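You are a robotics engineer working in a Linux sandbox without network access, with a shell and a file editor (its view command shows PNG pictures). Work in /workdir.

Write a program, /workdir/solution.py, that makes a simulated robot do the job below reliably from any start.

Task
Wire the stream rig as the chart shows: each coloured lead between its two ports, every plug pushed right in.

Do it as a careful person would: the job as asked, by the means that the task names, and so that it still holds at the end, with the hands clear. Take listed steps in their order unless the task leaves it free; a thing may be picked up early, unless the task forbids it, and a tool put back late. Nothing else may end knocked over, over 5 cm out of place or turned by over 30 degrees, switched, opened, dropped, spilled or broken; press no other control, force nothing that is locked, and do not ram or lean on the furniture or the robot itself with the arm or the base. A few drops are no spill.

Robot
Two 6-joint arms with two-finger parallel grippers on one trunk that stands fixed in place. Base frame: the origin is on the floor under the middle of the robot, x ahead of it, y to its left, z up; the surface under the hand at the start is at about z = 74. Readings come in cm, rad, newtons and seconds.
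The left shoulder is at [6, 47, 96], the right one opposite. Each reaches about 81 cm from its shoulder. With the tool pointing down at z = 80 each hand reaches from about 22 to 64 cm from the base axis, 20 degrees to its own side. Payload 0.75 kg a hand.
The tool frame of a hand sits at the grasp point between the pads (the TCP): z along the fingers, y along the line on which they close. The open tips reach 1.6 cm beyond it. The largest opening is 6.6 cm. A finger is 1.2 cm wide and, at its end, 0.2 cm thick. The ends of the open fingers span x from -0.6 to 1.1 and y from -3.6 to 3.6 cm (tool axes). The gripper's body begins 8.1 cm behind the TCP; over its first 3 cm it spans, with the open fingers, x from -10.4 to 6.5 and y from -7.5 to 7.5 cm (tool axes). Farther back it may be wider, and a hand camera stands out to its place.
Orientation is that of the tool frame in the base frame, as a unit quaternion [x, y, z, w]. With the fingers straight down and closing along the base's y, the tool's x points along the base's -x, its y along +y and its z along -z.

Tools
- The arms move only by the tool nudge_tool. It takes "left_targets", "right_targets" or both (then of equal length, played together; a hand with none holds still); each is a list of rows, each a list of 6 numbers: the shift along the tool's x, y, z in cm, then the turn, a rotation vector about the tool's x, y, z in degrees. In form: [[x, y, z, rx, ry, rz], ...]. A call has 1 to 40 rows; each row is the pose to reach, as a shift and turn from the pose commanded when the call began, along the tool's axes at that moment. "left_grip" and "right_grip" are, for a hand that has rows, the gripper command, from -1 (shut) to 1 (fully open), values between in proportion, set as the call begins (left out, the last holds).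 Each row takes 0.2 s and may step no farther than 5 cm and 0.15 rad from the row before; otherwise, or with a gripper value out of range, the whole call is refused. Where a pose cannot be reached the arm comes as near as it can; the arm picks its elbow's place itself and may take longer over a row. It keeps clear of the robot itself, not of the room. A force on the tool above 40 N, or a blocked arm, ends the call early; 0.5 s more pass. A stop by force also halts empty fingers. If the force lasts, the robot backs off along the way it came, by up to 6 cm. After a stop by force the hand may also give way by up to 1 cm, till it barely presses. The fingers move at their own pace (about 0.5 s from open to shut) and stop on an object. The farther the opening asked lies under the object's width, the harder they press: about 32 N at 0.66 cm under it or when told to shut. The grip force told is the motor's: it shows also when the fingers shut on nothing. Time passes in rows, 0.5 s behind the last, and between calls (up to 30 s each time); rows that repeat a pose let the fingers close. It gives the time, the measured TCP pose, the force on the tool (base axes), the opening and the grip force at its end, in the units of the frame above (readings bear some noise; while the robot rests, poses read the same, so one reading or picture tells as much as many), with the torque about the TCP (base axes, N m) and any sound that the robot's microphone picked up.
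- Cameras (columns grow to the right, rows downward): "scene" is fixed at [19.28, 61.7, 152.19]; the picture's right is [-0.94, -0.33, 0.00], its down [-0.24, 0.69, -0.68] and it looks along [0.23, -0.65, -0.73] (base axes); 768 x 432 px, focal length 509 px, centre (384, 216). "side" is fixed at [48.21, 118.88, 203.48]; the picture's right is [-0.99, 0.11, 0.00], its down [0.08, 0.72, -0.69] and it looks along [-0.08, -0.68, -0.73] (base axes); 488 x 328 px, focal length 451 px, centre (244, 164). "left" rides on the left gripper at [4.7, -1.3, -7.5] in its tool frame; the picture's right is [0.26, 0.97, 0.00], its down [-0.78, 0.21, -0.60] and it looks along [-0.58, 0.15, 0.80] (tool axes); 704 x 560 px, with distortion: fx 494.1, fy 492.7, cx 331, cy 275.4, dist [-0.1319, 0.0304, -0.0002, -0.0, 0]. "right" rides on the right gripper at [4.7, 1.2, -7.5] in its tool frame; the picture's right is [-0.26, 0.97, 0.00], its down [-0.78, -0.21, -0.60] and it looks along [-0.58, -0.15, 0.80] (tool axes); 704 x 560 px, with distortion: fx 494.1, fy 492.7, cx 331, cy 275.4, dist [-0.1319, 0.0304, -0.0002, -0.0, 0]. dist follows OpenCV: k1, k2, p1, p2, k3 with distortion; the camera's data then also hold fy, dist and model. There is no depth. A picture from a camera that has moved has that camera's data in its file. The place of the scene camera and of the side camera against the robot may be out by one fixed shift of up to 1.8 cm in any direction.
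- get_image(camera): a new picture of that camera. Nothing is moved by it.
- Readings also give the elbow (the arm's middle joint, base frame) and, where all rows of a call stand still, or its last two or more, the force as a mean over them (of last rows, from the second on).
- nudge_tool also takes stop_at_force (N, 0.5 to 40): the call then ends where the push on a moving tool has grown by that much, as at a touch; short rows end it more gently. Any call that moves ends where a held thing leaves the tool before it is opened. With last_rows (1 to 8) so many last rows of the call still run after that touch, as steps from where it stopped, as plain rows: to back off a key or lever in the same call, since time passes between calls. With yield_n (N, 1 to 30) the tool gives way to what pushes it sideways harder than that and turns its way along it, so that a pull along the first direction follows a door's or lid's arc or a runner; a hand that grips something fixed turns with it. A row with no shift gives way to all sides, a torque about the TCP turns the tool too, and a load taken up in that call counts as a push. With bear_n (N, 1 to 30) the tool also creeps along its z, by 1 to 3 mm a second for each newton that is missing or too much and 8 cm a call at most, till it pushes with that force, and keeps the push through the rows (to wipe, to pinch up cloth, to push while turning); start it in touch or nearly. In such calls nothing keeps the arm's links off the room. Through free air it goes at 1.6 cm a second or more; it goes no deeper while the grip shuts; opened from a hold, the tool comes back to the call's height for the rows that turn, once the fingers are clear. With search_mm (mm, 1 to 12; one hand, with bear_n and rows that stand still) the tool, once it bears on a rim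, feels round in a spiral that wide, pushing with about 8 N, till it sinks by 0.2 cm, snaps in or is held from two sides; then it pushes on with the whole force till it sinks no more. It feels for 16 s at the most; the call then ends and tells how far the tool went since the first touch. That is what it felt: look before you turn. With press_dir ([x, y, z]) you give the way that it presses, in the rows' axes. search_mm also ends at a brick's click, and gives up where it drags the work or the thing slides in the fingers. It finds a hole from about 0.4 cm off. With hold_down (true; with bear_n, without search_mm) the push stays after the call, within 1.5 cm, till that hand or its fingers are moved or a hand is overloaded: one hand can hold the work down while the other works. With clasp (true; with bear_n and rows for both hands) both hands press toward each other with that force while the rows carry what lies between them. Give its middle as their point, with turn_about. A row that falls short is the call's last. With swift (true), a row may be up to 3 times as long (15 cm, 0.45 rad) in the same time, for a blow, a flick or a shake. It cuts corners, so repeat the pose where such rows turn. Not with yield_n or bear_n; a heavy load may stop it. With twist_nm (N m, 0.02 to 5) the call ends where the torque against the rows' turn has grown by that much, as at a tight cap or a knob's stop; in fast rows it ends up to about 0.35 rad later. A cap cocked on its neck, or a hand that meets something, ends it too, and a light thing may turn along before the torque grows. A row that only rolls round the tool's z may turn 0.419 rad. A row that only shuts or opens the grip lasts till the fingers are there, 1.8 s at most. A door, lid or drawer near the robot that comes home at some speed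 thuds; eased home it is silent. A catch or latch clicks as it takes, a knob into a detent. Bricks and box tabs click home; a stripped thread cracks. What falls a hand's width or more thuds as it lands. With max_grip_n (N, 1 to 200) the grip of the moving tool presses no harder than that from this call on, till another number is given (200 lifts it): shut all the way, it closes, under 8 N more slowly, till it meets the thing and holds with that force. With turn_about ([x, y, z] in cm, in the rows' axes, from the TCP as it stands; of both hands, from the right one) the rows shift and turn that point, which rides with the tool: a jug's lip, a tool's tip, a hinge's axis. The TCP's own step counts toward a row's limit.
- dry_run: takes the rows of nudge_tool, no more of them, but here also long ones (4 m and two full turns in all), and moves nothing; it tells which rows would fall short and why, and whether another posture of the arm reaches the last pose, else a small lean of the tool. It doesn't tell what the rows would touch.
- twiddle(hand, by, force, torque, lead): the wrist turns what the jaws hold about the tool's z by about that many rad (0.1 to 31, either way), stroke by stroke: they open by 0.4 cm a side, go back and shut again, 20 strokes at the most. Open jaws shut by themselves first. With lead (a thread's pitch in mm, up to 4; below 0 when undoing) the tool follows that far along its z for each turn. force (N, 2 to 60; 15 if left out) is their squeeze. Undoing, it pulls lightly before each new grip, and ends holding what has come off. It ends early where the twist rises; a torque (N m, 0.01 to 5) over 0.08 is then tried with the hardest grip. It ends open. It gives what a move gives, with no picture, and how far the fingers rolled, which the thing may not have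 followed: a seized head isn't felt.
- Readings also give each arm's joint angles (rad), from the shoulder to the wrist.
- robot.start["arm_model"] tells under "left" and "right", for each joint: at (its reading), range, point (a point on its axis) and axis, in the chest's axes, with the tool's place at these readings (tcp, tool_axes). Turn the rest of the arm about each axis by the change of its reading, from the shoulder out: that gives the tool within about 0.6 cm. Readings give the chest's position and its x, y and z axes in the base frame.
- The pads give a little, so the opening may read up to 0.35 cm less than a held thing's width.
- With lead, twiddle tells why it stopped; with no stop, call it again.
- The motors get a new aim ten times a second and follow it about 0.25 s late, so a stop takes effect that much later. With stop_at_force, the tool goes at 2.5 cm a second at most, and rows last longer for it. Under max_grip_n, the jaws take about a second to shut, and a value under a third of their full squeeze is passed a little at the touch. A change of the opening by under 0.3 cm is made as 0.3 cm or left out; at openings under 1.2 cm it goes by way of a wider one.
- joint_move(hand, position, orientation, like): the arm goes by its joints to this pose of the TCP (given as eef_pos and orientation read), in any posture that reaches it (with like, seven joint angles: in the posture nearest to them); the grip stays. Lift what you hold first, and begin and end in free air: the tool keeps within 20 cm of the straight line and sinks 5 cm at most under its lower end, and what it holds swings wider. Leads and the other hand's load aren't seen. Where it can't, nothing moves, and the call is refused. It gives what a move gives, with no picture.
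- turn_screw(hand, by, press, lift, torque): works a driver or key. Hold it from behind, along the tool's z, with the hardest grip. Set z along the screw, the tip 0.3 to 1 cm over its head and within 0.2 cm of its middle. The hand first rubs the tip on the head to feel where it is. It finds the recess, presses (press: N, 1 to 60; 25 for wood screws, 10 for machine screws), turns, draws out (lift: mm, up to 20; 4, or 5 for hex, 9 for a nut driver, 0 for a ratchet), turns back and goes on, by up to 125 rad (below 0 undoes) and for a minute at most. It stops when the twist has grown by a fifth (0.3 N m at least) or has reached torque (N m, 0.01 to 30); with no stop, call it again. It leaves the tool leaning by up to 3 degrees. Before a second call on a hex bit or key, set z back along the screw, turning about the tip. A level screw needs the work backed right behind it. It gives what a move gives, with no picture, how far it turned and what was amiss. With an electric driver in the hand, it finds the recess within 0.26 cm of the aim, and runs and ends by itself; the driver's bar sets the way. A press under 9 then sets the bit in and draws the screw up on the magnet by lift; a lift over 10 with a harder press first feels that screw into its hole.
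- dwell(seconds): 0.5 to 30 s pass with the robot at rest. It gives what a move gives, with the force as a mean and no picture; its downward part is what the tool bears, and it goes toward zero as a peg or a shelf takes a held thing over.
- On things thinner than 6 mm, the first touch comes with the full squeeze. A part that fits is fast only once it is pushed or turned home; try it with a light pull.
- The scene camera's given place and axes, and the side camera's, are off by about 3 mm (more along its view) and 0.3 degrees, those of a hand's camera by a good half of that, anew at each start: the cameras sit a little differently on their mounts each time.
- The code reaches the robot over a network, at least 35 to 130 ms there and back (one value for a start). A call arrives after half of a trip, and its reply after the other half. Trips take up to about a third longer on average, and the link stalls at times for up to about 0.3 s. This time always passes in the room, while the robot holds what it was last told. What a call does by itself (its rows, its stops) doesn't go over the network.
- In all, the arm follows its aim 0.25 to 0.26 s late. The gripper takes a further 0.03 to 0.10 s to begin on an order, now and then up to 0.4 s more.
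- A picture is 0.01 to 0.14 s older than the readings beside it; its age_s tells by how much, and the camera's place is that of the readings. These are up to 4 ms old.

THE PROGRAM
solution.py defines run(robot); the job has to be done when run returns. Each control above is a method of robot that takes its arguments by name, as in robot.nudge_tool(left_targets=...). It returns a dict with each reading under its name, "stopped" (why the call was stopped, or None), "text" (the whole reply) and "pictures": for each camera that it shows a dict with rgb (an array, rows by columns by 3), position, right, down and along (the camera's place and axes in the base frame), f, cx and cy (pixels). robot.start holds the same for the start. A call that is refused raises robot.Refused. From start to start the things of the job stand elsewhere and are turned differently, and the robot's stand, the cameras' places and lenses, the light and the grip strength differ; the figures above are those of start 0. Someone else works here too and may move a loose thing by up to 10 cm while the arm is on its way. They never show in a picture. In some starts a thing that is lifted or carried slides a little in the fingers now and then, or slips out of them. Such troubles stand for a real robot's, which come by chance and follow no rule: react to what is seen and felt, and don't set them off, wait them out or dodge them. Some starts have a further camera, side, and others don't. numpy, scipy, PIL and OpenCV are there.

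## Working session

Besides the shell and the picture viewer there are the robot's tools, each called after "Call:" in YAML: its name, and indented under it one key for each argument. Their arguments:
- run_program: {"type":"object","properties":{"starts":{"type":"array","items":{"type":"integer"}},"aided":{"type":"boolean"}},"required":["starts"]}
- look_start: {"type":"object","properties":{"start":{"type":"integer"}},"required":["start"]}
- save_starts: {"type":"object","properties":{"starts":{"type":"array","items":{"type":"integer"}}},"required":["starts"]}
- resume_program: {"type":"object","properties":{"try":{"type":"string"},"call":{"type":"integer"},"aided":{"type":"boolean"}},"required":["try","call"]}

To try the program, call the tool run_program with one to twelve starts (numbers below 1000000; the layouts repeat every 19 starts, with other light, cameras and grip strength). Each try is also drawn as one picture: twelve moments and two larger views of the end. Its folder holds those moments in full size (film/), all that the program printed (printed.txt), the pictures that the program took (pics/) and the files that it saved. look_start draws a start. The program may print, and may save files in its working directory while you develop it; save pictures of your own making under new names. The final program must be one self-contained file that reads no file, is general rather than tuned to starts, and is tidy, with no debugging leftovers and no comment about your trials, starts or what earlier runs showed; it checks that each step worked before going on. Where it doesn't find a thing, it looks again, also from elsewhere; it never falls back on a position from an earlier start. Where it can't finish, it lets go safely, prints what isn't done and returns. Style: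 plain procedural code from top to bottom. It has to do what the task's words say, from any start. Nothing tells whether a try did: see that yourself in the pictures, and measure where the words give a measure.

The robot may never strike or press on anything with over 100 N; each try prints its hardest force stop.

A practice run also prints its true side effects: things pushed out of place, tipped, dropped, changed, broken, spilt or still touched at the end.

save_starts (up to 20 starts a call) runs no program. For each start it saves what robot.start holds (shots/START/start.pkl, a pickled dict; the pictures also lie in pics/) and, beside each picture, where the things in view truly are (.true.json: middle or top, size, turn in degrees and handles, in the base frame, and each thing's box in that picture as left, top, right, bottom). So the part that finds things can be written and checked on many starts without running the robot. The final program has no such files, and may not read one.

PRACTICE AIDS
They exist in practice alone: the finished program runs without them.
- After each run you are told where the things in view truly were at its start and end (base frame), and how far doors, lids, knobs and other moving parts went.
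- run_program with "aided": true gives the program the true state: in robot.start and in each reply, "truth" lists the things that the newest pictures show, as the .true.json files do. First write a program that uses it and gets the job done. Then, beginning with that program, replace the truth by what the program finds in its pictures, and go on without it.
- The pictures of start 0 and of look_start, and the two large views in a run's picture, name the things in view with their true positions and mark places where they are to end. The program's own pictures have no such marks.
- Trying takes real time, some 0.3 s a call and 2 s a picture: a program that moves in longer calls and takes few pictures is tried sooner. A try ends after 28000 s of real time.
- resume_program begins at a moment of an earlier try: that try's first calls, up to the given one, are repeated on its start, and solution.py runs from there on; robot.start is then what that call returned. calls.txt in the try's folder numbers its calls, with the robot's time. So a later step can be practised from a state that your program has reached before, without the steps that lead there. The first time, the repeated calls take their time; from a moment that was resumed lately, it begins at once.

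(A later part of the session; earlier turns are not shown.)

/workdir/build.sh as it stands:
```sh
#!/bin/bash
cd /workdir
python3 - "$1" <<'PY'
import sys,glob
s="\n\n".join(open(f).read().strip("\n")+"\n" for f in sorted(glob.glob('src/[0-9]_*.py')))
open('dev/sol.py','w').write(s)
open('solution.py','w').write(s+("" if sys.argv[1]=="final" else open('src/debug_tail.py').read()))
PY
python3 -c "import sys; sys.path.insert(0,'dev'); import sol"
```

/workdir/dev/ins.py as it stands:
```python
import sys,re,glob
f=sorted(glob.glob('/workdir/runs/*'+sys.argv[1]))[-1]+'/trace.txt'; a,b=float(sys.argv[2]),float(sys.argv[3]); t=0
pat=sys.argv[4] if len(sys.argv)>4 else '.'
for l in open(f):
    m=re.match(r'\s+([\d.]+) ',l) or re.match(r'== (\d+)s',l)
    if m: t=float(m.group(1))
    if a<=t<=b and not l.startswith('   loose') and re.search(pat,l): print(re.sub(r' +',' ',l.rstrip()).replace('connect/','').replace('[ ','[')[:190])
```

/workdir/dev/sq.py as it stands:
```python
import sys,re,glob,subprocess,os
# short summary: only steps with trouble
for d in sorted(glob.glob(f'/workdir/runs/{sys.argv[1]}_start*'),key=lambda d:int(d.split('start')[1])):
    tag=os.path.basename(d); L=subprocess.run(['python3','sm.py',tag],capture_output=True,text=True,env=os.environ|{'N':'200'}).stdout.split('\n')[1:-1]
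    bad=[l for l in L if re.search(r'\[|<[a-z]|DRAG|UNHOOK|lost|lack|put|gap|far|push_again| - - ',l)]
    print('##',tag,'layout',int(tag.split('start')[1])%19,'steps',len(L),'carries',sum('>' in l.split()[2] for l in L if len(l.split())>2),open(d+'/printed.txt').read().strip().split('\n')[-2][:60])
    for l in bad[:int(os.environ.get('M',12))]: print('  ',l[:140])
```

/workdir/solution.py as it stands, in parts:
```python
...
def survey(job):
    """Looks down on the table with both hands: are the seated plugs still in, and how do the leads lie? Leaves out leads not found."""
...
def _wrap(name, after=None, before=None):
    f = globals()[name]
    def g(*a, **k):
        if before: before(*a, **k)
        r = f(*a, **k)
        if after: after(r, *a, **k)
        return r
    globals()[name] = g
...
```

```bash
cd /workdir && sed -n 370,700p src/6_job.py; cat src/debug_tail.py
```

```text
    force, depth = 3, tip_of(job, trim)[0]
    for _ in range(14):
        if "snap" in job.reading["text"] or job.reading["stopped"] or force > (12 if depth < 0.3 else 29):
            break
        goal = trim @ before_port(job, -min(tip, max(depth, 0) + 0.6))
        press(job, hand, goal, job.held["pose"][:3, 3], force, lag)
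        before, depth = depth, tip_of(job, trim)[0]
        force = force + 5 if depth - before < 0.2 else max(3, force - 2)
    return "snap" in job.reading["text"]


def plug_in(job, entered):
    """Pushes the held plug home, lining it up anew as often as it sticks, and lets go of it; True if it was heard to snap."""
    hand, port, size = job.held["hand"], job.held["port"], PLUGS[job.held["kind"]]
    aim, jams = np.zeros(3), 0
    for _ in range(8):
        trim, lag = (see_held(job)[1], job.lag[hand]) if entered else line_up(job, aim)
        snapped = shove(job, trim, lag)
        pose = seat(port) if snapped else see_held(job)[0]
        go(job, hand, tool_pose(job, hand), 0.7)
        if pose[0, 3] > -HOME:
            job.gaps[port] = 0
            let_go(job, hand)
            return snapped
        miss = apply(pose, [size["tip"], 0, 0]) - seat(port)[:3, 3]
        jams += miss[0] > 0.45
        entered = miss[0] > 0.45 and not entered
        if not entered:
            aim = np.clip(aim - 0.5 * miss * [0, 1, 1], -0.25, 0.25)
            go(job, hand, shifted(tool_pose(job, hand), np.r_[-miss[0] - 1.2, 0, 0, 0, 0, 0]), 1.0)
            if jams > 3 or jams > 1 and miss[0] > size["tip"] - 0.6:
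                break
    raise Amiss(f"the {job.held['colour']} plug did not go into {PORTS[port]['name']}")


def put_down(job, place=None):
    """Lays the held plug on the table, at the given place or else under the hand and clear of the rig."""
    plug, hand = job.held, job.held["hand"]
    if job.reading[f"{hand}_width"] > 0.5:
        now = tool_pose(job, hand) @ plug["pose"]
        place = lying(plug["kind"], min(now[0, 3] - 1.5, -9), now[1, 3], heading(now)) if place is None else place
        goal = carrying(job, place)
        swing(job, hand, raised(goal, tool_pose(job, hand)[2, 3]))
        settle(job, hand, raised(goal, goal[2, 3] + 0.15), 0.3, 2, 1.5)
        job.loose[plug["colour"]].append(plug | {"pose": place, "worth": 0.62})
    let_go(job, hand)


def tip_over(job):
    """Lays a lead flat that stood on edge: lifts the held plug till the cable hangs open, then swings it down sideways, rolling it."""
    plug, hand = job.held, job.held["hand"]
    own = SIDE[hand]
    out = own * (tool_pose(job, hand) @ plug["pose"])[1, 3]
    for more, height, yaw in itertools.product((0, 5, 10, 15), (2.4, 3.1, 3.8), (0, -0.3, -0.5)):
        y = own * min(out + more, 24)
        route = [carrying(job, frame(position=[0, own * aside, z]) @ lying(plug["kind"], LAID_X - 1, y, own * yaw) @ frame(turn([-own * roll, 0, 0])))
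                 for aside, z, roll in ((0, 28, 0), (0, 22, 0.2), (9, 14, 0.8), (12, 8, 1.05), (12, height, 1.05))]
        away = route[-1] @ frame(position=[0, 0, -3])
        if (not cramped(job, away) and not beneath(job, apply(route[-1], hand_points(3)))
                and all(np.isfinite(strain(job, hand, pose, 3)) for pose in (*route, away))):
            for pose in route:
                swing(job, hand, pose, 2.0)
            grip(job, hand, 3)
            job.held = None
            return go(job, hand, away, 1.5)
    job.misses[plug["port"]] = 1
    raise Amiss(f"the {plug['colour']} plug can't be rolled over from this grip")


def choose_pinch(job, table, colour, line, stations, route_from):
    """The cheapest hand and route for pinching a cable at one of these points of its line, given with their costs."""
    others = np.max([cover for other, cover in table.covers.items() if other != colour], 0)
    options, best = [], (np.inf, None, None)
    for k, extra in stations:
        zone = apply(lying("JACK", *line[k], course(line, k)), np.mgrid[-2.4:-0.7:0.2, -1.6:1.7:0.2, :1].reshape(3, -1).T)
        extra += 12 * others[cell_of(zone)].mean() + 3 * (1 - table.covers[colour][cell_of(line[k])]) + 20 * max(0, overhang(line[k]) + 0.5)
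        options += [(extra + max(1.5 * tilt, -2.5 * tilt), k, tilt, yaw) for tilt in np.radians([0, 15, 30, 42, -15, -25]) for yaw in (0, np.pi)]
    for extra, k, tilt, yaw in sorted(options):
        route = route_from(k, lying("JACK", *line[k], course(line, k) + yaw) @ hold("JACK", tilt, 0))
        for hand in HANDS:
            cost = np.inf if cramped(job, route[0]) or any(beneath(job, apply(pose, hand_points(PINCH))) for pose in route) else extra
            cost += sum(2 * max(0, 1 - np.linalg.norm(step_between(pose, route[0]) / [3, 3, 3, 0.4, 0.4, 0.4])) for pose in job.slips[hand])
            for pose in route:
                cost += strain(job, hand, pose, PINCH) / 2 if cost < best[0] else 0
            if cost < best[0]:
                best = (cost, hand, route)
    return best


def take_cable(job, colour, hand, route):
    """Sets the fingertips on the table either side of a cable, pinches it and takes it along the route; back, if the way is barred."""
    take_turn(job, hand)
    job.checked.clear()
    job.slips[hand].append(route[0])
    travel(job, hand, raised(route[0], route[0][2, 3] + 3), PINCH)
    settle(job, hand, raised(route[0], route[0][2, 3] + 0.6), 0.35, 2, 1.2)
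    go(job, hand, raised(route[0], route[0][2, 3] + 0.1), 1.2)
    nudge(job, hand, [[0.0] * 6] * 8, bear_n=2, press_dir=(-route[0][2, :3]).tolist())
    passed = [raised(route[0], route[0][2, 3] + 1)]
    try:
        if tool_pose(job, hand)[2, 3] > route[0][2, 3] + 0.8 or not 0.15 < grip(job, hand, 0) < 0.65:
            passed = []
            raise Amiss(f"the {colour} cable was not pinched properly")
        job.loose[colour] = []
        for pose in route[1:]:
            swing(job, hand, pose, 2.0)
            passed.append(pose)
        job.slips[hand].pop()
    except Amiss:
        for pose in passed[::-1] if job.reading[f"{hand}_width"] > 0.15 else []:
            swing(job, hand, pose, 2.0)
        raise
    finally:
        let_go(job, hand)


def carry_route(line, k, grasp, y):
    """From a grasp at this point of a lead: up over its plugs, across to y, and down backward so that the plugs come to face the rig."""
    half = np.clip(len(line) // 2, k - 15, k + 15)
    ahead, hang = line[[half - 60, half + 60]].mean(0) - line[half], CELL * max(k, len(line) - k) - 1.7
    across, held = course(line, half, 20), frame(position=[*-line[k], 0]) @ grasp
    axis = wrapped(across + np.copysign(np.pi / 2, ahead @ [-np.sin(across), np.cos(across)]))
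    y -= np.clip(0.5 * ahead @ [-np.sin(axis), np.cos(axis)], -3, 3)
    up = [frame(turn([0, lean, 0]), [*np.clip(line[k] + share * ahead, [APEX_X, -39], [-13, 39]), z])
          for share, z, lean in ((0.2, 7, 0), (0.7, 15, -0.2), (1.2, hang + 5, -0.4))]
    down = [frame(turn([0, lean, 0]) @ turn([0, 0, -axis]), [APEX_X + way, y, z])
            for way, z, lean in ((13, hang + 5, -0.4), (min(hang - 1, 20), hang + 1, -0.4), (min(hang - 7, 14), hang - 3.5, -0.2), (5, 9, 0), (0, 1, 0))]
    return [grasp] + [pose @ held for pose in up + down]


def carry(job, table, colour, y):
    """Lifts a whole lead by its middle and lays it down at y, or as far toward there as one hand can take it.
    A lead whose middle can't be pinched is first drawn farther onto the table by a plug."""
    line, half = table.lines[colour], len(table.lines[colour]) // 2
    job.carries[colour] += 1
    job.misses[colour] += 1
    plugs = [plug for plug in table.plugs if plug["colour"] == colour and "lost" not in plug]
    reach = 15 if len(plugs) == 2 else half - 48
    stations = [(k, abs(k - half) / 4) for k in range(half - reach, half + reach + 1, 3) if overhang(line[k]) < 0.3]
    for share in (1, 0.8, 0.6, 0.4) if job.misses[colour] % 3 else ():
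        goal = np.clip(line[half, 1] + share * (y - line[half, 1]), PLACES[0], PLACES[-1])
        _, hand, route = choose_pinch(job, table, colour, line, stations, lambda k, grasp: carry_route(line, k, grasp, goal))
        if hand:
            take_cable(job, colour, hand, route)
            for key in colour, *ports_of(job, colour):
                job.misses[key] = 0
            return
    plug = min(plugs, key=lambda plug: middle(plug)[0] + 5 * job.misses[plug["port"]])
    pull = 4 + 1.5 * max(0, nearest_pinch(job) - line[half, 0])
    handle(job, table, plug, np.array([min(middle(plug)[0] + pull, -6), np.clip(middle(plug)[1], -28, 28), 0.5 * heading(plug["pose"])]))


def tug(job, table, plug):
    """Draws a plug that can't be taken as it lies into the open, or back onto the table, by its cable."""
    colour, x = plug["colour"], middle(plug)[0]
    shift, lift = (12, 12) if overhang(middle(plug)) > -2 else (-6, 1) if x > -14 else (4, 1)
    line = table.lines[colour][::1 if plug["port"] == ports_of(job, colour)[0] else -1]

    def route_from(k, grasp):
        held, spin = frame(position=[*-line[k], 0]) @ grasp, turn([0, 0, np.clip(-wrapped(course(line, k) + np.pi), -1, 1)])
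        there = [max(line[k, 0] + shift, APEX_X) if shift < 0 else min(line[k, 0] + shift, -10), np.clip(line[k, 1], lift - 42, 42 - lift)]
        return [grasp, raised(grasp, grasp[2, 3] + lift), frame(spin, [*there, lift]) @ held, frame(spin, [*there, 1]) @ held]
    _, hand, route = choose_pinch(job, table, colour, line, [(k, k / 20) for k in range(40, len(line) - 50, 5)], route_from)
    if hand is None:
        raise Amiss(f"the {colour} lead is out of reach")
    take_cable(job, colour, hand, route)


def move_plug(job, plug, place=None, height=CARRY_Z):
    """Takes a loose plug at this height to the given pose on the table, or else into its port."""
    colour, port, size = plug["colour"], plug["port"], PLUGS[plug["kind"]]
    target, lift = seat(port) if place is None else place, 0.6 if job.misses[port] % 3 else 0.2
    plug, view = find_again(job, plug, *choose_grip(job, plug, target)[1:])
    job.misses[port] += 1
    _, hand, tilt = choose_grip(job, plug, target, [view["hand"]])
    if hand is None:
        raise Amiss(f"the {colour} plug is out of reach")
    entry, back = overlay(view, plug)
    while back < 6 and beneath(job, apply(upright(plug), np.mgrid[-size["long"]:size["tip"] + 0.4:0.3, -0.8:0.9:0.8, :1].reshape(3, -1).T - [back, 0, 0])):
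        back += 0.5
    job.checked.clear()
    on_edge = take_hold(job, hand, plug, tilt, finger_room(view, plug) if entry is None else (0.7, 0.7), entry, lift)
    job.offers[port] += place is None
    job.misses[port] = 2 if place is None and job.offers[port] % 2 == 0 else 0
    job.loose[colour] = [other for other in job.loose[colour] if np.linalg.norm(middle(other) - middle(plug)) > 1]
    if back:
        go(job, hand, frame(position=upright(plug)[:3, :3] @ [-back, 0, 0.1]) @ tool_pose(job, hand), 1.5)
    go(job, hand, raised(tool_pose(job, hand), height), 2.0)
    if on_edge:
        return tip_over(job)
    if place is not None:
        job.laid[port].append(middle(plug | {"pose": place})[:2])
        return put_down(job, place)
    swing(job, hand, raised(before_port(job, 4), height))
    if not plug_in(job, False):
        job.silent.add(port)
    job.misses[port] = job.offers[port] = 0
    inspect(job, port)


def handle(job, table, plug, spot=None):
    """Takes a loose plug to its port or to about this spot (x, y, yaw); one that is hard to take is first laid better, or tugged."""
    port = plug["port"]
    awkward, y, home = job.misses[port] % 3, middle(plug)[1], PORTS[port]["y"]
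    if spot is None and (awkward or choose_grip(job, plug, seat(port))[1] is None):
        spot = np.array([LAID_X, np.median([y + np.clip(home - y, -3, 3), home, -rig_pose(job)[1, 3]]), 0.5 * heading(plug["pose"])])
    place = None if spot is None else resting_place(job, table, plug, spot)
    if "lost" in plug or spot is not None and place is None or awkward == 2:
        job.misses[port] += 1
        tug(job, table, plug)
    else:
        move_plug(job, plug, place)


def rescue(job, table):
    """Brings back a plug that hangs over the table's edge; False if there is none."""
    for number, plug in enumerate(table.plugs):
        if "lost" in plug and overhang(middle(plug)) > 0 and job.rescues[plug["colour"]] < 9:
            job.rescues[plug["colour"]] += 1
            if table.plugs[number ^ 1]["port"] in job.gaps or job.rescues[plug["colour"]] % 4 == 0:
                tug(job, table, plug)
            else:
                carry(job, table, plug["colour"], np.clip(middle(table.plugs[number ^ 1])[1], -27, 27))
            return True
    return False


def unhook(job, table):
    """Undoes a crossing between leads that are wound round each other; False if there is none that can be undone."""
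    for _, number, spot in unhookings(job, table)[:40] if job.unhooked.total() < 12 else ():
        plug = table.plugs[number]
        place = lying(plug["kind"], *spot)
        if choose_grip(job, plug, place)[1]:
            job.unhooked[plug["port"]] += 1
            move_plug(job, plug, place, 8.0 if job.gaps else 5.5)
            return True
    return False


def ajar(job):
    """The ports whose plugs need another push: they stand out, did not snap, or at the very end are not quite snug."""
    return [port for port, gap in job.gaps.items()
            if port in job.silent or gap > (SNUG if len(job.gaps) == len(PORTS) and port not in job.pushed else HOME)]


def push_again(job, port):
    """Takes hold of a plug that is in its port and pushes it home."""
    inspect(job, port)
    if port in ajar(job):
        job.silent.discard(port)
        job.pushed |= {port} if len(job.gaps) == len(PORTS) else set()
        plug = seated(job, port)
        _, hand, tilt = choose_grip(job, plug, seat(port))
        if hand is None:
            raise Amiss(f"{PORTS[port]['name']} is out of reach")
        take_turn(job, hand)
        travel(job, hand, lookout(plug["pose"] @ hold(plug["kind"], tilt)))
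        take_hold(job, hand, plug, tilt, (0.55, 0.55))
        del job.gaps[port]
        job.checked.clear()
        plug_in(job, True)
        inspect(job, port)


def next_step(job):
    """Does whatever comes next; True once every plug has been seen to be home."""
    unchecked = sorted(set(job.gaps) - job.checked)
    if job.wiring is None:
        find_bearings(job)
    elif ajar(job):
        push_again(job, ajar(job)[0])
    elif len(job.gaps) < len(PORTS):
        table = survey(job)
        for plug, y in [] if rescue(job, table) or unhook(job, table) else plan(job, table)[:1]:
            if y is None:
                handle(job, table, plug)
            else:
                carry(job, table, plug["colour"], y)
    elif unchecked:
        inspect(job, unchecked[unchecked[1:2] == [unchecked[0] + 1]])
    else:
        return True


def recover(job):
    """Lays down what is held, or else just lets go of it."""
    if job.held:
        hand = job.held["hand"]
        try:
            put_down(job)
        except Amiss:
            grip(job, hand, 3.2)
            job.held = None


def withdraw(job):
    """Takes both hands up and clear of the work."""
    for hand in HANDS:
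        try:
            park(job, hand)
        except Amiss as trouble:
            print(f"The {hand} hand could not be parked: {trouble}.")


def run(robot):
    job = SimpleNamespace(robot=robot, reading=robot.start, arms={hand: load_arm(robot.start, hand) for hand in HANDS},
                          lag={hand: np.zeros(6) for hand in HANDS}, errors=np.zeros(28), doubt=np.diag(PRIOR ** 2), sightings=[],
                          wiring=None, gaps={}, checked=set(), loose={}, blanks=[], held=None, misses=Counter(), carries=Counter(),
                          unhooked=Counter(), offers=Counter(), rescues=Counter(), rolls=Counter(), silent=set(), pushed=set(), searches=0,
                          slips=defaultdict(list), laid=defaultdict(list))
    done, last_trouble = False, None
    for _ in range(STEPS):
        try:
            done = next_step(job)
        except Exception as trouble:
            last_trouble = trouble
            recover(job)
        if done:
            break
    withdraw(job)
    if done:
        print("Every plug was seen to be home in its port.")
    else:
        print("Not done:", ", ".join(port["name"] for k, port in enumerate(PORTS) if job.gaps.get(k, 1) > HOME) or "the last check",
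              f"(last trouble: {last_trouble}).")

# ---------------- development wrapper ----------------
import resource, pickle, time, sys, traceback
np.set_printoptions(precision=2, suppress=True, linewidth=200)
_LOG, _TR, _JOB, _V, _TABLES = [], open("trace.txt", "w"), [], [], []
def _t(*a): print(*a, file=_TR, flush=True)
def _ypr(p): return np.degrees(Rotation.from_matrix(p[:3, :3]).as_euler("ZYX"))
def _wrap(name, after=None, before=None):
    f = globals()[name]
    def g(*a, **k):
        if before: before(*a, **k)
        r = f(*a, **k)
        if after: after(r, *a, **k)
        return r
    globals()[name] = g
def _caller():
    n = [f.name for f in traceback.extract_stack() if f.name not in ("g", "_caller", "<lambda>", "drive", "next_step", "<listcomp>") and not f.name.startswith("_a")]
    return "/".join(n[n.index("_run") + 2:][-3:]) if "_run" in n else ""
def _a_study(v, job, hand, pic):
    if not _JOB: _JOB.append(job)
    ok, jpg = cv2.imencode(".jpg", pic["rgb"], [cv2.IMWRITE_JPEG_QUALITY, 98, cv2.IMWRITE_JPEG_SAMPLING_FACTOR, cv2.IMWRITE_JPEG_SAMPLING_FACTOR_444])
    _LOG.append(dict(tag=_caller(), hand=hand, pic={k: x for k, x in pic.items() if k != "rgb"}, png=jpg, camera=v["camera"], tool=v["camera"] @ inverse(mount(job, hand)),
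                     width=job.reading[hand + "_width"], gaps=dict(job.gaps), held=job.held and dict(job.held), fits=[], errors=job.errors.copy(), clock=job.reading["clock"]))
    v["id"] = len(_LOG) - 1
    d = step_between(v["guess"], v["camera"]) if "guess" in v else np.zeros(6)
    _t(f"   pic {v['id']} {hand[0]} {_LOG[-1]['tag']} marks {v['marks']} {v['sure']}", d[:3])
def _a_nudge(stop, job, hand, rows, opening=None, **k):
    r = job.reading; T = tool_pose(job, hand); e = Rotation.from_matrix(T[:3, :3] @ DOWN.T).as_euler("ZXY", degrees=True)
    extra = " ".join(l for l in r["text"].split("\n") if not l.startswith(("left", "right", "chest", "clock", "stop")))
    if job.held and job.held["hand"] == hand:
        P = T @ job.held["pose"]; extra += f" | tip {apply(P, [PLUGS[job.held['kind']]['tip'], 0, 0]) - seat(job.held['port'])[:3, 3]} {_ypr(P).round(1)}"
    _t(f"      {r['clock']:.1f} {hand[0]} {_caller()}", T[:3, 3], (e * [1, 1, -1]).round(0), "F", np.round(r[hand + "_contact_force"]), "w", r[hand + "_width"], (stop or "")[:80], extra)
def _nm(p): return ("K" if p["colour"] == "black" else p["colour"][0].upper()) + ("lr"[p["port"] != _JOB[0].wiring.index(p["colour"])] if "port" in p else "")
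def _pl(p): return f"{_nm(p)}({middle(p)[0]:.1f},{middle(p)[1]:.1f},{heading(p['pose']) * 57.3:.0f}{'E' * int(abs(p['pose'][2, 2]) < .5)};{p.get('worth', 0):.2f})"
def _a_note(r, job, views):
    for v in views: _LOG[v["id"]]["fits"] += [(p["kind"], p["pose"], 1) for ps in job.loose.values() for p in ps]
    _t("   loose", " ".join(_pl(p) for ps in job.loose.values() for p in ps), "lacking", r)
_FITS = []
def _a_fit(fit, v, *a, **k): _FITS.append((v["id"], fit)); del _FITS[:-12]
def _best(n):
    k, fit = max([f for f in _FITS[-n:] if f[0] == _FITS[-1][0]], key=lambda f: f[1]["match"]); _LOG[k]["fits"].append((fit["kind"], fit["pose"], fit["match"]))
    return f"at {fit['pose'][:3, 3]} ypr {_ypr(fit['pose']).round(1)} match {fit['match']:.2f} seen {fit['seen']:.2f}"
def _a_gap(r, job, v, port, outs):
    s = _best(len(outs))
    if len(outs) > 1 or r is None or r > 0.3: _t("   gap", "near" if len(outs) > 1 else "far", job.wiring[port], port, r and round(r, 2), s)
def _a_survey(T, job):
    cs = [_nm(p)[0] for p in T.plugs[::2]]; live = [any(p["port"] not in job.gaps for p in T.plugs[k:k + 2]) for k in range(0, len(T.plugs), 2)]
    _TABLES.append(dict(plugs=T.plugs, lines=T.lines, under=T.under, passes=T.passes, crowded=T.crowded, pics=[k for k, e in enumerate(_LOG) if e["tag"].startswith("survey/look")][-2:], gaps=dict(job.gaps), clock=job.reading["clock"], errors=job.errors.copy(), arms=job.arms))
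    _t(f"   plan #{len(_TABLES) - 1} | un", *[f"{cs[a]}<{cs[b]}" for a, b in zip(*np.nonzero(T.under)) if live[a] or live[b]], *["lost" + _nm(p) for p in T.plugs if "lost" in p])
def _a_plan(r, job, T): _t(f"   moves {getattr(job, 'plan_cost', 0):.1f}", " ".join(_nm(p) + ("" if y is None else ">%d" % y) for p, y in r))
_wrap("survey", _a_survey)
def _a_again(r, job, plug, hand, tilt):
    _LOG[r[1]["id"]]["fits"].append((r[0]["kind"], r[0]["pose"], 1)); _t("   again", _pl(r[0]), "z", r[0]["pose"][2, 3].round(2), _ypr(r[0]["pose"]).round(0))
_wrap("study", _a_study); _wrap("nudge", _a_nudge); _wrap("note_plugs", _a_note); _wrap("fit_plug", _a_fit); _wrap("gap_at", _a_gap); _wrap("plan", _a_plan); _wrap("find_again", _a_again)
_wrap("see_held", lambda r, job: _t("   held", _best(12), "shift", (inverse(_V[0]) @ job.held["pose"])[:3, 3], _ypr(inverse(_V[0]) @ job.held["pose"]).round(1)), lambda job: _V.__setitem__(slice(None), [job.held["pose"]]))
_wrap("handle", before=lambda job, table, plug, place=None: _t(f"== {job.reading['clock']:.0f}s", _pl(plug)))
_wrap("move_plug", before=lambda job, plug, place=None, height=None: height and _t(f"== {job.reading['clock']:.0f}s UNHOOK", _pl(plug)))
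_wrap("carry", before=lambda job, table, colour, y: _t(f"== {job.reading['clock']:.0f}s carry {colour} %.0f,%.0f>%.0f" % (*table.lines[colour][len(table.lines[colour]) // 2], y)))
_wrap("tug", before=lambda job, table, plug: _t("   drag"))
_wrap("take_cable", before=lambda job, colour, hand, route: _t("   pinch", hand, route[0][:3, 3], route[-1][:3, 3]))
_wrap("push_again", before=lambda job, port: _t(f"== {job.reading['clock']:.0f}s push_again", port, job.gaps[port]))
_wrap("take_hold", before=lambda job, hand, plug, tilt, room, entry=None, lift=0.2: _t("   take", hand, round(np.degrees(tilt)), np.array(room), lift))
_wrap("overlay", lambda r, view, plug: (r[0] is not None or r[1]) and _t("   overlay", view["id"], r[0] is not None and "%.1f,%.1f" % tuple(r[0][:2]), "%.1f" % r[1]))
_wrap("put_down", before=lambda job, place=None: _t("   put", None if place is None else "%.1f,%.1f,%d" % (*middle(job.held | {"pose": place})[:2], heading(place) * 57.3)))
_wrap("shove", lambda r, job, trim, lag: _t("   shove", job.held["port"], job.held["kind"], r))
_wrap("recover", before=lambda job: sys.exc_info()[0] is not Amiss and (_t("!! AMISS BUG", traceback.format_exc()), print(traceback.format_exc()[-400:])))
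_init = Amiss.__init__
def _amiss(self, *a): _t("!! AMISS", *a); _init(self, *a)
Amiss.__init__ = _amiss
_main = run
def _run(robot):
    t = time.time()
    try: _main(robot)
    finally:
        pickle.dump(_LOG, open("log.pkl", "wb")); pickle.dump(_TABLES, open("tables.pkl", "wb"))
        print(f"real {time.time() - t:.0f}s cpu {time.process_time():.0f}s pics {len(_LOG)} rss {resource.getrusage(resource.RUSAGE_SELF).ru_maxrss // 1024}")
        if _JOB: _t("rig", rig_pose(_JOB[0])[:3, 3], _JOB[0].errors[3], "gaps", {k: round(g, 2) for k, g in sorted(_JOB[0].gaps.items())})
run = _run
```

```bash
cd /workdir && cat dev/exp11.py; cat dev/tb.py; cat dev/rl.py; ls; ls tries | tail -22
```

```text
_next, _count = next_step, []
def next_step(job):
    _count.append(1)
    if len(_count) > 9 or job.wiring and all(p in job.gaps for p in ports_of(job, "yellow")): return True
    return _next(job)
_wrap("take_hold", lambda r, job, *a: _t("   EDGE", r, job.reading[job.held["hand"] + "_width"]))
_plan = plan
def plan(job, table):
    ps = [p for p in table.plugs if p["colour"] == "yellow" and p["port"] not in job.gaps]
    return [(min(ps, key=lambda p: job.misses[p["port"]] + job.offers[p["port"]] - 0.01 * middle(p)[0]), None)]
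from t_tab import *
# usage: tb.py TAG:k ...   top-down mosaics of survey k
ims=[]; cache={}
for a in sys.argv[1:]:
    tag,ks=a.split(':')
    L=load(tag); T=pickle.load(open(rundir(tag)+'/tables.pkl','rb'))
    for k in ks.split(','):
        t=T[int(k)]; views=[view_of(L[i]) for i in t['pics']]; im,px=picture(views,float(os.environ.get('RES',.115)))
        if os.environ.get('LINES'):
            for c,line in t['lines'].items(): cv2.polylines(im,[np.int32([px(p) for p in line])],False,(255,255,255),1)
        cv2.putText(im,tag[4:]+' #'+k,(3,im.shape[0]-6),0,.6,(0,255,255),2); ims.append(im)
mont(ims,2 if len(ims)>1 else 1,'/workdir/view/a.png',1)
import sys,pickle,glob; sys.path.insert(0,'/workdir/dev')
from sol import *
from mont import mont
np.set_printoptions(precision=2,suppress=True,linewidth=200)
def rundir(tag): return sorted(glob.glob('/workdir/runs/*'+tag))[-1]
def load(tag): return pickle.load(open(rundir(tag)+'/log.pkl','rb'))
def view_of(e):
    pic=dict(e['pic'],rgb=cv2.imdecode(e['png'],1)); v=develop(pic,e['hand'],e['width']); v['camera']=e['camera']; return v
def bgr(v): return np.uint8(255*np.clip(v['rgb'][...,::-1]/255,0,1)**.7).copy()
def draw(v,kind,pose,im,col=(0,255,255)):
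    pts,n=outline(PARTS[kind],inverse(pose)@v['camera'])
    for p in project(v['camera'],apply(pose,pts)): cv2.circle(im,tuple(np.int32(np.clip(p,-999,1999)*16)),14,col,-1,cv2.LINE_AA,4)
    return im
def ypr(p): return np.degrees(Rotation.from_matrix(p[:3,:3]).as_euler('ZYX'))
if __name__=='__main__':
    L=load(sys.argv[1]); cols=int(sys.argv[2]); sc=float(sys.argv[3]); crop=sys.argv[4]; ims=[]
    for k in sys.argv[5:]:
        e=L[int(k)]; v=view_of(e); im=bgr(v)
        for kind,pose,m in e['fits']: draw(v,kind,pose,im)
        if crop!='-':
            a,b,c,d=map(int,crop.split(',')); im=im[b:d,a:c].copy()
        cv2.putText(im,k+' '+e['tag'].replace('/look/study','').split('/')[-1],(3,int(16/sc)),0,.5/sc,(0,255,255),max(1,int(1/sc+.4))); ims.append(im)
    mont(ims,cols,'/workdir/view/a.png',sc)
build.sh
dev
old
pics
runs
shots
solution.py
src
start0
viewls: cannot access 'tries': No such file or directory
```

```bash
cd /workdir/dev && M=60 python3 sq.py 036 | sed -n 1,200p | cut -c1-260 | grep -A45 "start67\|_67" | head -90
```

```text
## 036_start67 layout 10 steps 64 carries 20 Every plug was seen to be home in its port.
   255s black -28,8>-33 #6 P<K r
   288s purple -19,13>-15 #7 r [37:pinch]
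   376s Yl(-14.8,3.6,57;0.96) #10 G<P l10 [45:sits badly in the fingers] putNone
   555s Yl(-8.7,10.5,17;0.98) #15 B<R,G<P l20 [62:grip]
   572s Yl(-8.9,10.5,16;0.98) #16 B<R,G<P l15 [65:grip]
   628s Yr(-8.3,1.4,12;0.97) #18 B<R,G<P r45 - - - - - - - - [86:did not go into MINI PC LAN] putNone
   844s Yr(-9.4,3.3,-2;0.98) #19 B<R,G<P l35 - - - - - - - - [105:did not go into MINI PC LAN] putNone
   1002s Yl(-13.8,9.4,67;0.97) #20 B<R,G<P l15 - [111:sits badly in the fingers] putNone
   1093s Pr(-11.2,-21.6,-58;0.90) #22 B<R,G<P,P<O,Y<B ov 121 -0.1,0.2 2.4 r15 [121:a finger landed on something besid]
   1110s Pr(-11.7,-22.4,-61;0.83) #23 B<R,G<P,P<O,Y<B ov 124 -0.5,0.0 2.8 r15 put-10.0,-10.8,-30
   1183s Yl(-8.8,9.8,-1;0.97) #25 B<R,Y<B DRAG l
   1203s Yr(-13.0,10.1,-3;0.98) #26 B<R DRAG l
   1224s Yl(-21.1,11.1,15;0.82) #27 B<R l15 put-6.0,11.1,7
   1246s black -27,-30>-4 #28 B<R r [140:pinch]
   1267s black -28,-30>-4 #29 B<R r
   1301s Yl(-6.5,11.0,7;0.98) #30 B<R,P<K l20 - - - - - - - - [161:did not go into ROUTER LAN 2] putNone
   1428s Yl(-9.1,10.0,4;0.98) #31 B<R,P<K l20 - - - - - [175:sits badly in the fingers] putNone
   1520s yellow -21,19>8 #32 B<R,P<K l [177:pinch]
   1547s Yl(-8.8,9.9,6;0.98) #33 B<R,P<K DRAG l
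   1567s Yr(-13.2,9.0,-2;0.98) #34 B<R,P<K l35 [182:a finger landed on something besid]
   1584s Yl(-15.3,11.4,31;0.98) #35 B<R,P<K l15 put-9.5,11.4,15
   1606s Yl(-10.0,11.2,15;0.98) #36 B<R,P<K l20 - - - - - - - - [204:did not go into ROUTER LAN 2] putNone
   1733s Yl(-9.2,10.1,3;0.98) #37 B<R,P<K l20 - - - - - - - [222:sits badly in the fingers] putNone
   1851s yellow -24,15>4 #38 B<R,P<K l [224:pinch]
   1875s Yl(-8.9,9.8,3;0.98) #39 B<R,P<K DRAG l
   1896s Yr(-13.3,9.7,-1;0.98) #40 B<R,P<K l15 put-10.0,4.0,0
   1917s Yr(-10.4,4.2,-2;0.98) #41 B<R,P<K l35 - - - - - - - - [248:did not go into MINI PC LAN] putNone
   2102s black -27,-7>24 #42 B<R,P<K,Y<K l
   2142s Yr(-9.4,3.7,-4;0.98) #43 B<K,B<R l35 - - - - - - - - [269:did not go into MINI PC LAN] putNone
   2324s Yr(-9.2,3.9,2;0.98) #44 B<K,B<R DRAG l [271:pinch]
   2343s Yr(-9.2,4.3,-4;0.97) #45 B<K,B<R l35 - - - - - - - - [290:did not go into MINI PC LAN] putNone
   2538s Yr(-9.2,4.6,-5;0.98) #46 B<K,B<R l35 - - - - - - - - [309:did not go into MINI PC LAN] putNone
   2761s Yr(-17.7,10.3,78;0.89) #48 B<K,B<R l25 - [317:sits badly in the fingers] putNone
   2806s Yr(-9.0,4.3,-27;0.99) #49 B<K,B<R l35 - gap6=0.47
   2843s push_again 6 0.46994718741353536 #49 B<K,B<R gap6=0.47 l40 +
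   3019s Rr(-10.1,5.3,-7;0.98) #54 Y<R ov 348 0.0,0.2 0.0 r45 [348:a finger landed on something besid]
   3077s Rr(-11.9,1.9,-51;0.98) #56 B<R,R<Y l15 put-15.0,-1.4,-25
   3168s push_again 5 0.11549311867607721 #57 B<R l20 -
## 036_start68 layout 11 steps 28 carries 10 Every plug was seen to be home in its port.
   139s Gr(-10.7,-27.8,4;0.98) #3 B<R r0 - - [22:did not go into PREAMP OUT] putNone
   461s Pl(-6.1,0.7,31;0.99) #11 B<R,Y<O r20 - - +
   525s black -22,8>-4 #12 B<R,Y<O r
   604s Rr(-11.8,11.2,17;0.99) #14 P<K,Y<O r45 - - - +
   683s Rl(-10.7,8.8,91;0.98) #15 K<R,P<K,P<R,Y<O l0 put-10.0,11.8,45
   706s Yl(-10.3,45.6,177;0.75) #16 K<R,K<Y,P<K,P<Y,Y<G,Y<P DRAG l [82:pinch]
```

```bash
cd /workdir/dev && RES=.14 python3 tb.py 036_start67:1,2,3,4,5,6,9,10,15,19,48,49 && python3 ins.py 036_start67 0 380 '==|pinch' | head -40
```

```text
== 34s carry yellow -19,-12>-2
 pinch right [-19.41 -11.58 1.6 ] [-26. -1.69 2.6 ]
== 65s carry green -21,-44>-14
 pinch right [-21.12 -43.44 1.6 ] [-26.01 -13.63 2.6 ]
== 98s Or(-8.0,-26.9,-5;0.98)
== 134s Ol(-7.7,-22.9,39;0.98)
== 176s Gr(-10.0,-15.0,7;0.97)
== 214s Gl(-12.9,-12.5,50;0.97)
== 255s carry black -28,8>-33
 pinch right [-27.09 4.91 1.6 ] [-25.96 -33.09 2.6 ]
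== 288s carry purple -19,13>-15
 pinch right [-19.06 11.61 1.77] [-25.86 -15.47 2.77]
!! AMISS the purple cable was not pinched properly
== 312s carry purple -19,13>-15
 pinch right [-19.17 11.51 1.56] [-25.91 -15.41 2.56]
== 343s carry yellow -30,-6>8
 pinch right [-27.55 -6.48 1.6 ] [-25.96 1.88 2.6 ]
== 376s Yl(-14.8,3.6,57;0.96)
```

View /workdir/view/a.png

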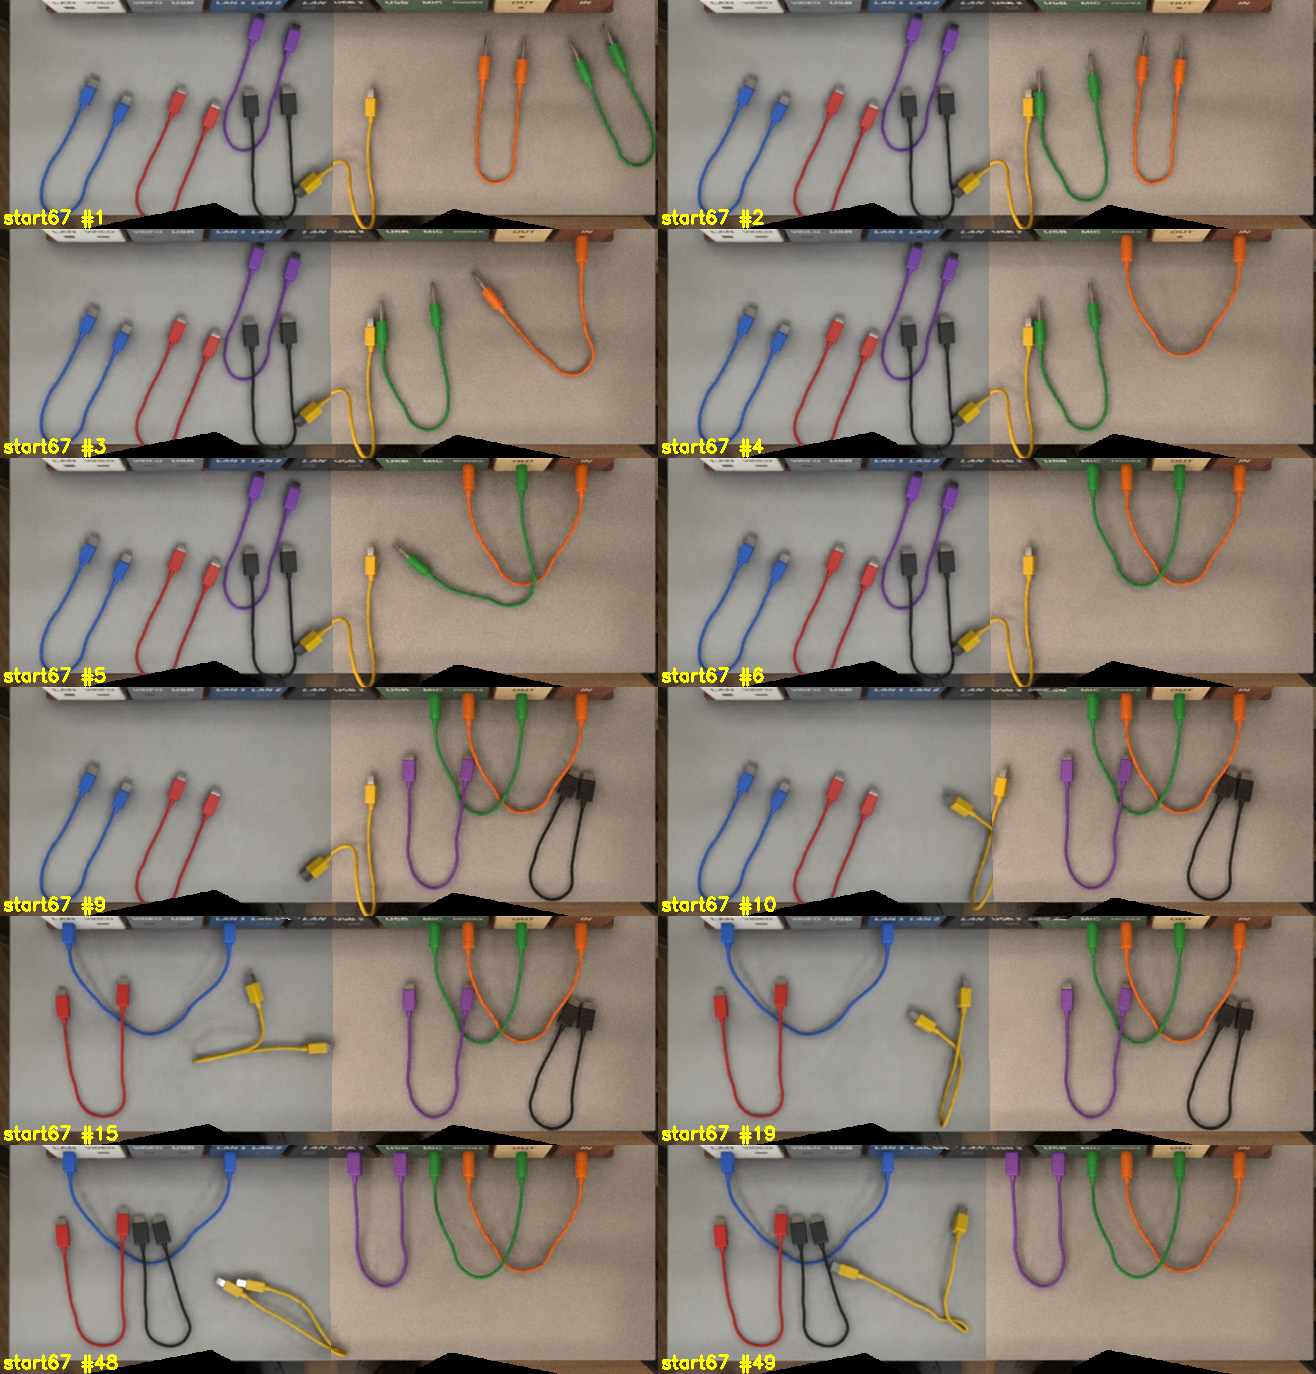

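```bash
cd /workdir/dev && RES=.12 LINES=1 python3 tb.py 036_start67:0,1 029_start26:1,2,3,4 && python3 ins.py 036_start67 34 66 | cut -c1-220; python3 ins.py 029_start26 0 200 '==|pinch' | head; ls ../runs/036_start67 ../runs/036_start67/film
```

```text
 34.3 r travel/swing/go [-13.06 -19.77 43.29] [-78. 11. -36.] F [2. 2. 2.] w 6.59
 pic 10 l survey/look marks 57 True [-0.21 -0.2 0.05]
 pic 11 r survey/look marks 56 True [-0.16 0.09 -0.09]
 plan #0 | un P<K
 moves 12.1 Yl>-1 Gl>-13 Or Ol Kl>-33 Gr Gl Pl>-15 Yl Yr Rl Rr Bl Br Kl>-4 Kl>31 Kr Kl Pl Pr
== 34s carry yellow -19,-12>-2
 pinch right [-19.41 -11.58 1.6 ] [-26. -1.69 2.6 ]
 40.4 r travel/swing/go [-20.58 -11.82 8.41] [-69. -2. 0.] F [-4. -4. 1.] w 2.38
 41.4 r travel/swing/go [-19.27 -11.63 4.72] [-69. -0. 0.] F [-4. -4. 2.] w 2.38
 42.5 r take_cable/settle/go [-18.95 -11.26 2.31] [-69. 1. -0.] F [2. 1. 3.] w 2.38
 43.3 r take_cable/settle/go [-19.49 -11.57 2.13] [-69. 0. -0.] F [4. 5. -5.] w 2.38
 44.2 r carry/take_cable/go [-19.48 -11.55 1.81] [-69. 0. -0.] F [-3. -4. 3.] w 2.38
 46.4 r carry/take_cable [-19.43 -11.54 1.71] [-69. 0. -0.] F [-3. -2. 4.] w 2.41
 47.3 r carry/take_cable/grip [-19.38 -11.57 1.73] [-69. -0. -0.] F [-4. -4. 2.] w 0.29
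 48.9 r take_cable/swing/go [-17.79 -10.87 8.65] [-69. -0. 0.] F [-0. 1. -4.] w 0.29
 50.4 r take_cable/swing/go [-13.29 -8.44 16.08] [-69. 10. 4.] F [0. 1. -5.] w 0.25
 52.0 r take_cable/swing/go [-13.79 -5.98 25.7 ] [-67. 22. 9.] F [1. 1. -4.] w 0.25
 53.3 r take_cable/swing/go [-13.61 -1.55 25.65] [-94. 23. -1.] F [-5. -9. -4.] w 0.25
 54.7 r take_cable/swing/go [-8.41 -1.89 21.55] [-95. 23. -2.] F [-6. -8. -2.] w 0.25
 56.1 r take_cable/swing/go [-13.97 -1.57 17.11] [-94. 12. -1.] F [6. 9. -2.] w 0.25
 57.8 r take_cable/swing/go [-21. -1.56 10.89] [-94. 0. 0.] F [0. 1. 2.] w 0.29
 59.4 r take_cable/swing/go [-25.98 -1.7 2.66] [-94. 0. 0.] F [2. 2. 3.] w 0.29
 60.3 r take_cable/let_go/grip [-26.05 -1.69 2.65] [-94. -0. -0.] F [1. 0. 2.] w 1.76
 61.5 r take_cable/let_go/go [-26.58 -1.82 5.32] [-95. -0. 0.] F [4. 7. -4.] w 1.76
 62.4 r park/travel/go [-26.57 -1.78 9.55] [-94. -0. 0.] F [-0. -1. -3.] w 1.76
 65.2 r travel/swing/go [-13.87 -20.52 43.03] [-78. 10. -37.] F [-6. -1. -4.] w 6.59
 pic 12 l survey/look marks 58 True [-0.12 -0.11 -0.01]
 pic 13 r survey/look marks 50 True [-0.07 -0.02 -0.03]
 plan #1 | un P<K
 moves 14.0 Gl>-13 Or Ol Yl>-33 Gr Gl Kl>-7 Pl>-16 Rl Rr Yl>10 Yr Yl Bl Br Kl>31 Pl Pr Kr Kl
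== 65s carry green -21,-44>-14
 pinch right [-21.12 -43.44 1.6 ] [-26.01 -13.63 2.6 ]
== 34s carry purple -25,6>39
 pinch left [-25.22 6.55 1.77] [-26. 39.44 2.77]
== 75s carry yellow -20,-3>0
 pinch right [-20.17 -3.14 1.6 ] [-26. 0.05 2.6 ]
== 146s carry green -22,-30>-14
 pinch right [-22.05 -29.38 1.61] [-26.01 -13.24 2.61]
../runs/036_start67:
calls.txt
film
film.png
log.pkl
pics
printed.txt
solution.py
tables.pkl
trace.txt

../runs/036_start67/film:
00_0s.png
01_77s.png
02_165s.png
03_329s.png
04_634s.png
05_867s.png
06_1067s.png
07_1454s.png
08_1983s.png
09_2440s.png
10_2848s.png
11_3210s.png
```

View /workdir/view/a.png

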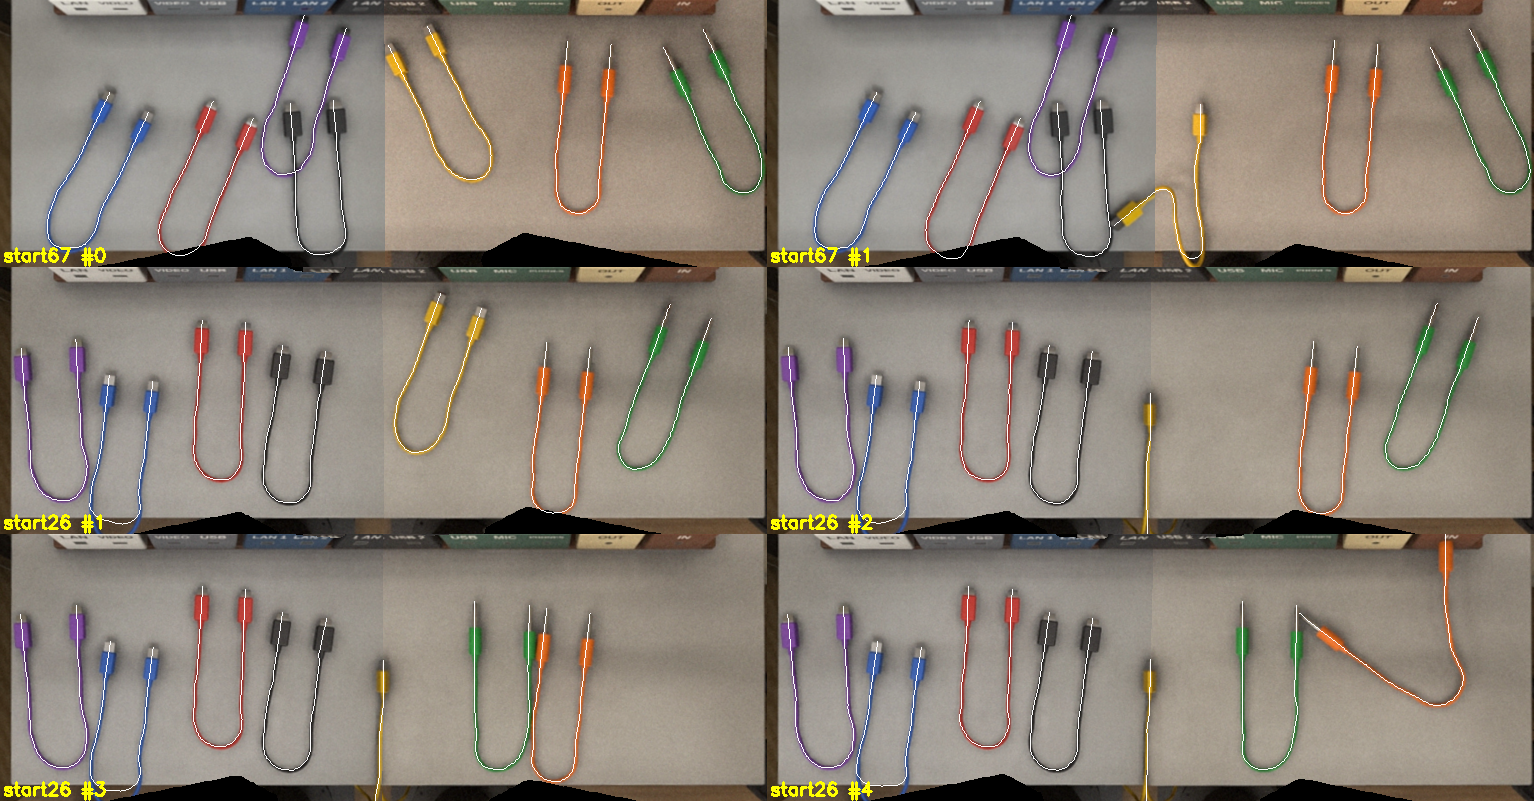

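```bash
cd /workdir && sed -n 25,70p runs/036_start67/calls.txt | cut -c1-250; cat dev/exp10.py | head -40; cat dev/exp9.py | head -60; ls runs | tail
```

```text
25 41.4 s nudge_tool
26 42.5 s nudge_tool
27 43.3 s nudge_tool
28 44.2 s nudge_tool
29 46.4 s nudge_tool
30 47.3 s nudge_tool
31 48.9 s nudge_tool
32 50.4 s nudge_tool
33 52.0 s nudge_tool
34 53.3 s nudge_tool
35 54.7 s nudge_tool
36 56.1 s nudge_tool
37 57.8 s nudge_tool
38 59.4 s nudge_tool
39 60.3 s nudge_tool
40 61.5 s nudge_tool
41 62.4 s nudge_tool
42 65.2 s nudge_tool
43 65.2 s get_image
44 65.7 s get_image
45 71.6 s nudge_tool
46 72.6 s nudge_tool
47 73.9 s nudge_tool
48 74.7 s nudge_tool
49 76.8 s nudge_tool
50 77.8 s nudge_tool
51 79.3 s nudge_tool
52 80.9 s nudge_tool
53 82.6 s nudge_tool
54 85.8 s nudge_tool
55 87.2 s nudge_tool
56 88.5 s nudge_tool
57 90.5 s nudge_tool
58 92.0 s nudge_tool
59 93.0 s nudge_tool
60 94.1 s nudge_tool
61 95.1 s nudge_tool
62 97.7 s nudge_tool
63 97.7 s get_image
64 98.2 s get_image
65 104.4 s nudge_tool
66 104.4 s get_image
67 105.8 s nudge_tool
68 106.7 s nudge_tool
69 107.9 s nudge_tool
70 109.7 s nudge_tool

def _main(robot):
    global take_hold
    job = SimpleNamespace(robot=robot, reading=robot.start, arms={hand: load_arm(robot.start, hand) for hand in HANDS},
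                          lag={hand: np.zeros(6) for hand in HANDS}, errors=np.zeros(28), doubt=np.diag(PRIOR ** 2), sightings=[],
                          wiring=None, gaps={}, checked=set(), loose={}, blanks=[], held=None, misses=Counter(), carries=Counter(), unhooked=Counter(),
                          offers=Counter(), rescues=Counter(), rolls=Counter(), silent=set(), pushed=set(), searches=0, slips=defaultdict(list), laid=defaultdict(list))
    find_bearings(job); usual = take_hold
    for colour, which, force in [(c, w, f) for c in ("yellow", "blue") for w, f in ((0, 1), (1, 0), (0, 0), (1, 1), (0, 0), (1, 0))]:
        try:
            table = survey(job)
            a = [p for p in table.plugs if p["colour"] == colour][which]
            def hold_it(*args):
                r = usual(*args); _t("   EDGE", colour, which, "forced" * force, r, job.reading[job.held["hand"] + "_width"]); return r or force
            take_hold = hold_it
            move_plug(job, a, lying(a["kind"], *middle(a)[:2], heading(a["pose"])), 8)
        except Amiss:
            recover(job)
    survey(job)

def _main(robot):
    global PLACES
    job = SimpleNamespace(robot=robot, reading=robot.start, arms={hand: load_arm(robot.start, hand) for hand in HANDS},
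                          lag={hand: np.zeros(6) for hand in HANDS}, errors=np.zeros(28), doubt=np.diag(PRIOR ** 2), sightings=[],
                          wiring=None, gaps={}, checked=set(), loose={}, blanks=[], held=None, misses=Counter(), carries=Counter(), unhooked=Counter(),
                          offers=Counter(), rescues=Counter(), silent=set(), pushed=set(), searches=0, slips=defaultdict(list), laid=defaultdict(list))
    find_bearings(job); usual = PLACES
    table = survey(job)
    for colour, side, how in (("blue", 1, "end"), ("green", -1, "edge"), ("orange", -1, "end"), ("red", 1, "edge")):
        try:
            a, b = [p for p in table.plugs if p["colour"] == colour][::side]
            y = middle(a)[1]
            if abs(y) < 26:
                carry(job, table, colour, side * 32); table = survey(job); a, b = [p for p in table.plugs if p["colour"] == colour][::side]
            move_plug(job, a, lying(a["kind"], -14, side * 48.5, side * 1.0) if how == "end" else lying(a["kind"], -31, side * 42, side * 1.5), 5)
        except Amiss:
            recover(job)
        for _ in range(5):
            try:
                table = survey(job)
                if not rescue(job, table): break
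            except Amiss:
                recover(job)
    survey(job)
036_start67
036_start68
036_start69
036_start72
037_start1
037_start16
037_start2
037_start8
038_start67
039_start67
```

```bash
cd /workdir && cat > dev/exp12.py <<'EOF'

_next, _count, _shots, _on = next_step, [], [], []
def next_step(job):
    _count.append(1)
    if len(_count) > 4:
        survey(job); return True
    return _next(job)
def _shoot(r, job, hand, *a, **k):
    if _on:
        for cam in ("scene",):
            cv2.imwrite(f"shot_{len(_shots):02d}_{cam}.png", job.robot.get_image(camera=cam)["pictures"][cam]["rgb"][..., ::-1]); _shots.append(1)
_wrap("swing", _shoot); _wrap("let_go", _shoot)
_wrap("take_cable", lambda r, *a: _on.clear(), lambda job, colour, *a: _on.append(1) if colour == "yellow" else None)
EOF
./build.sh dbg && cat dev/exp12.py >> solution.py
```

```text
(no output)
```

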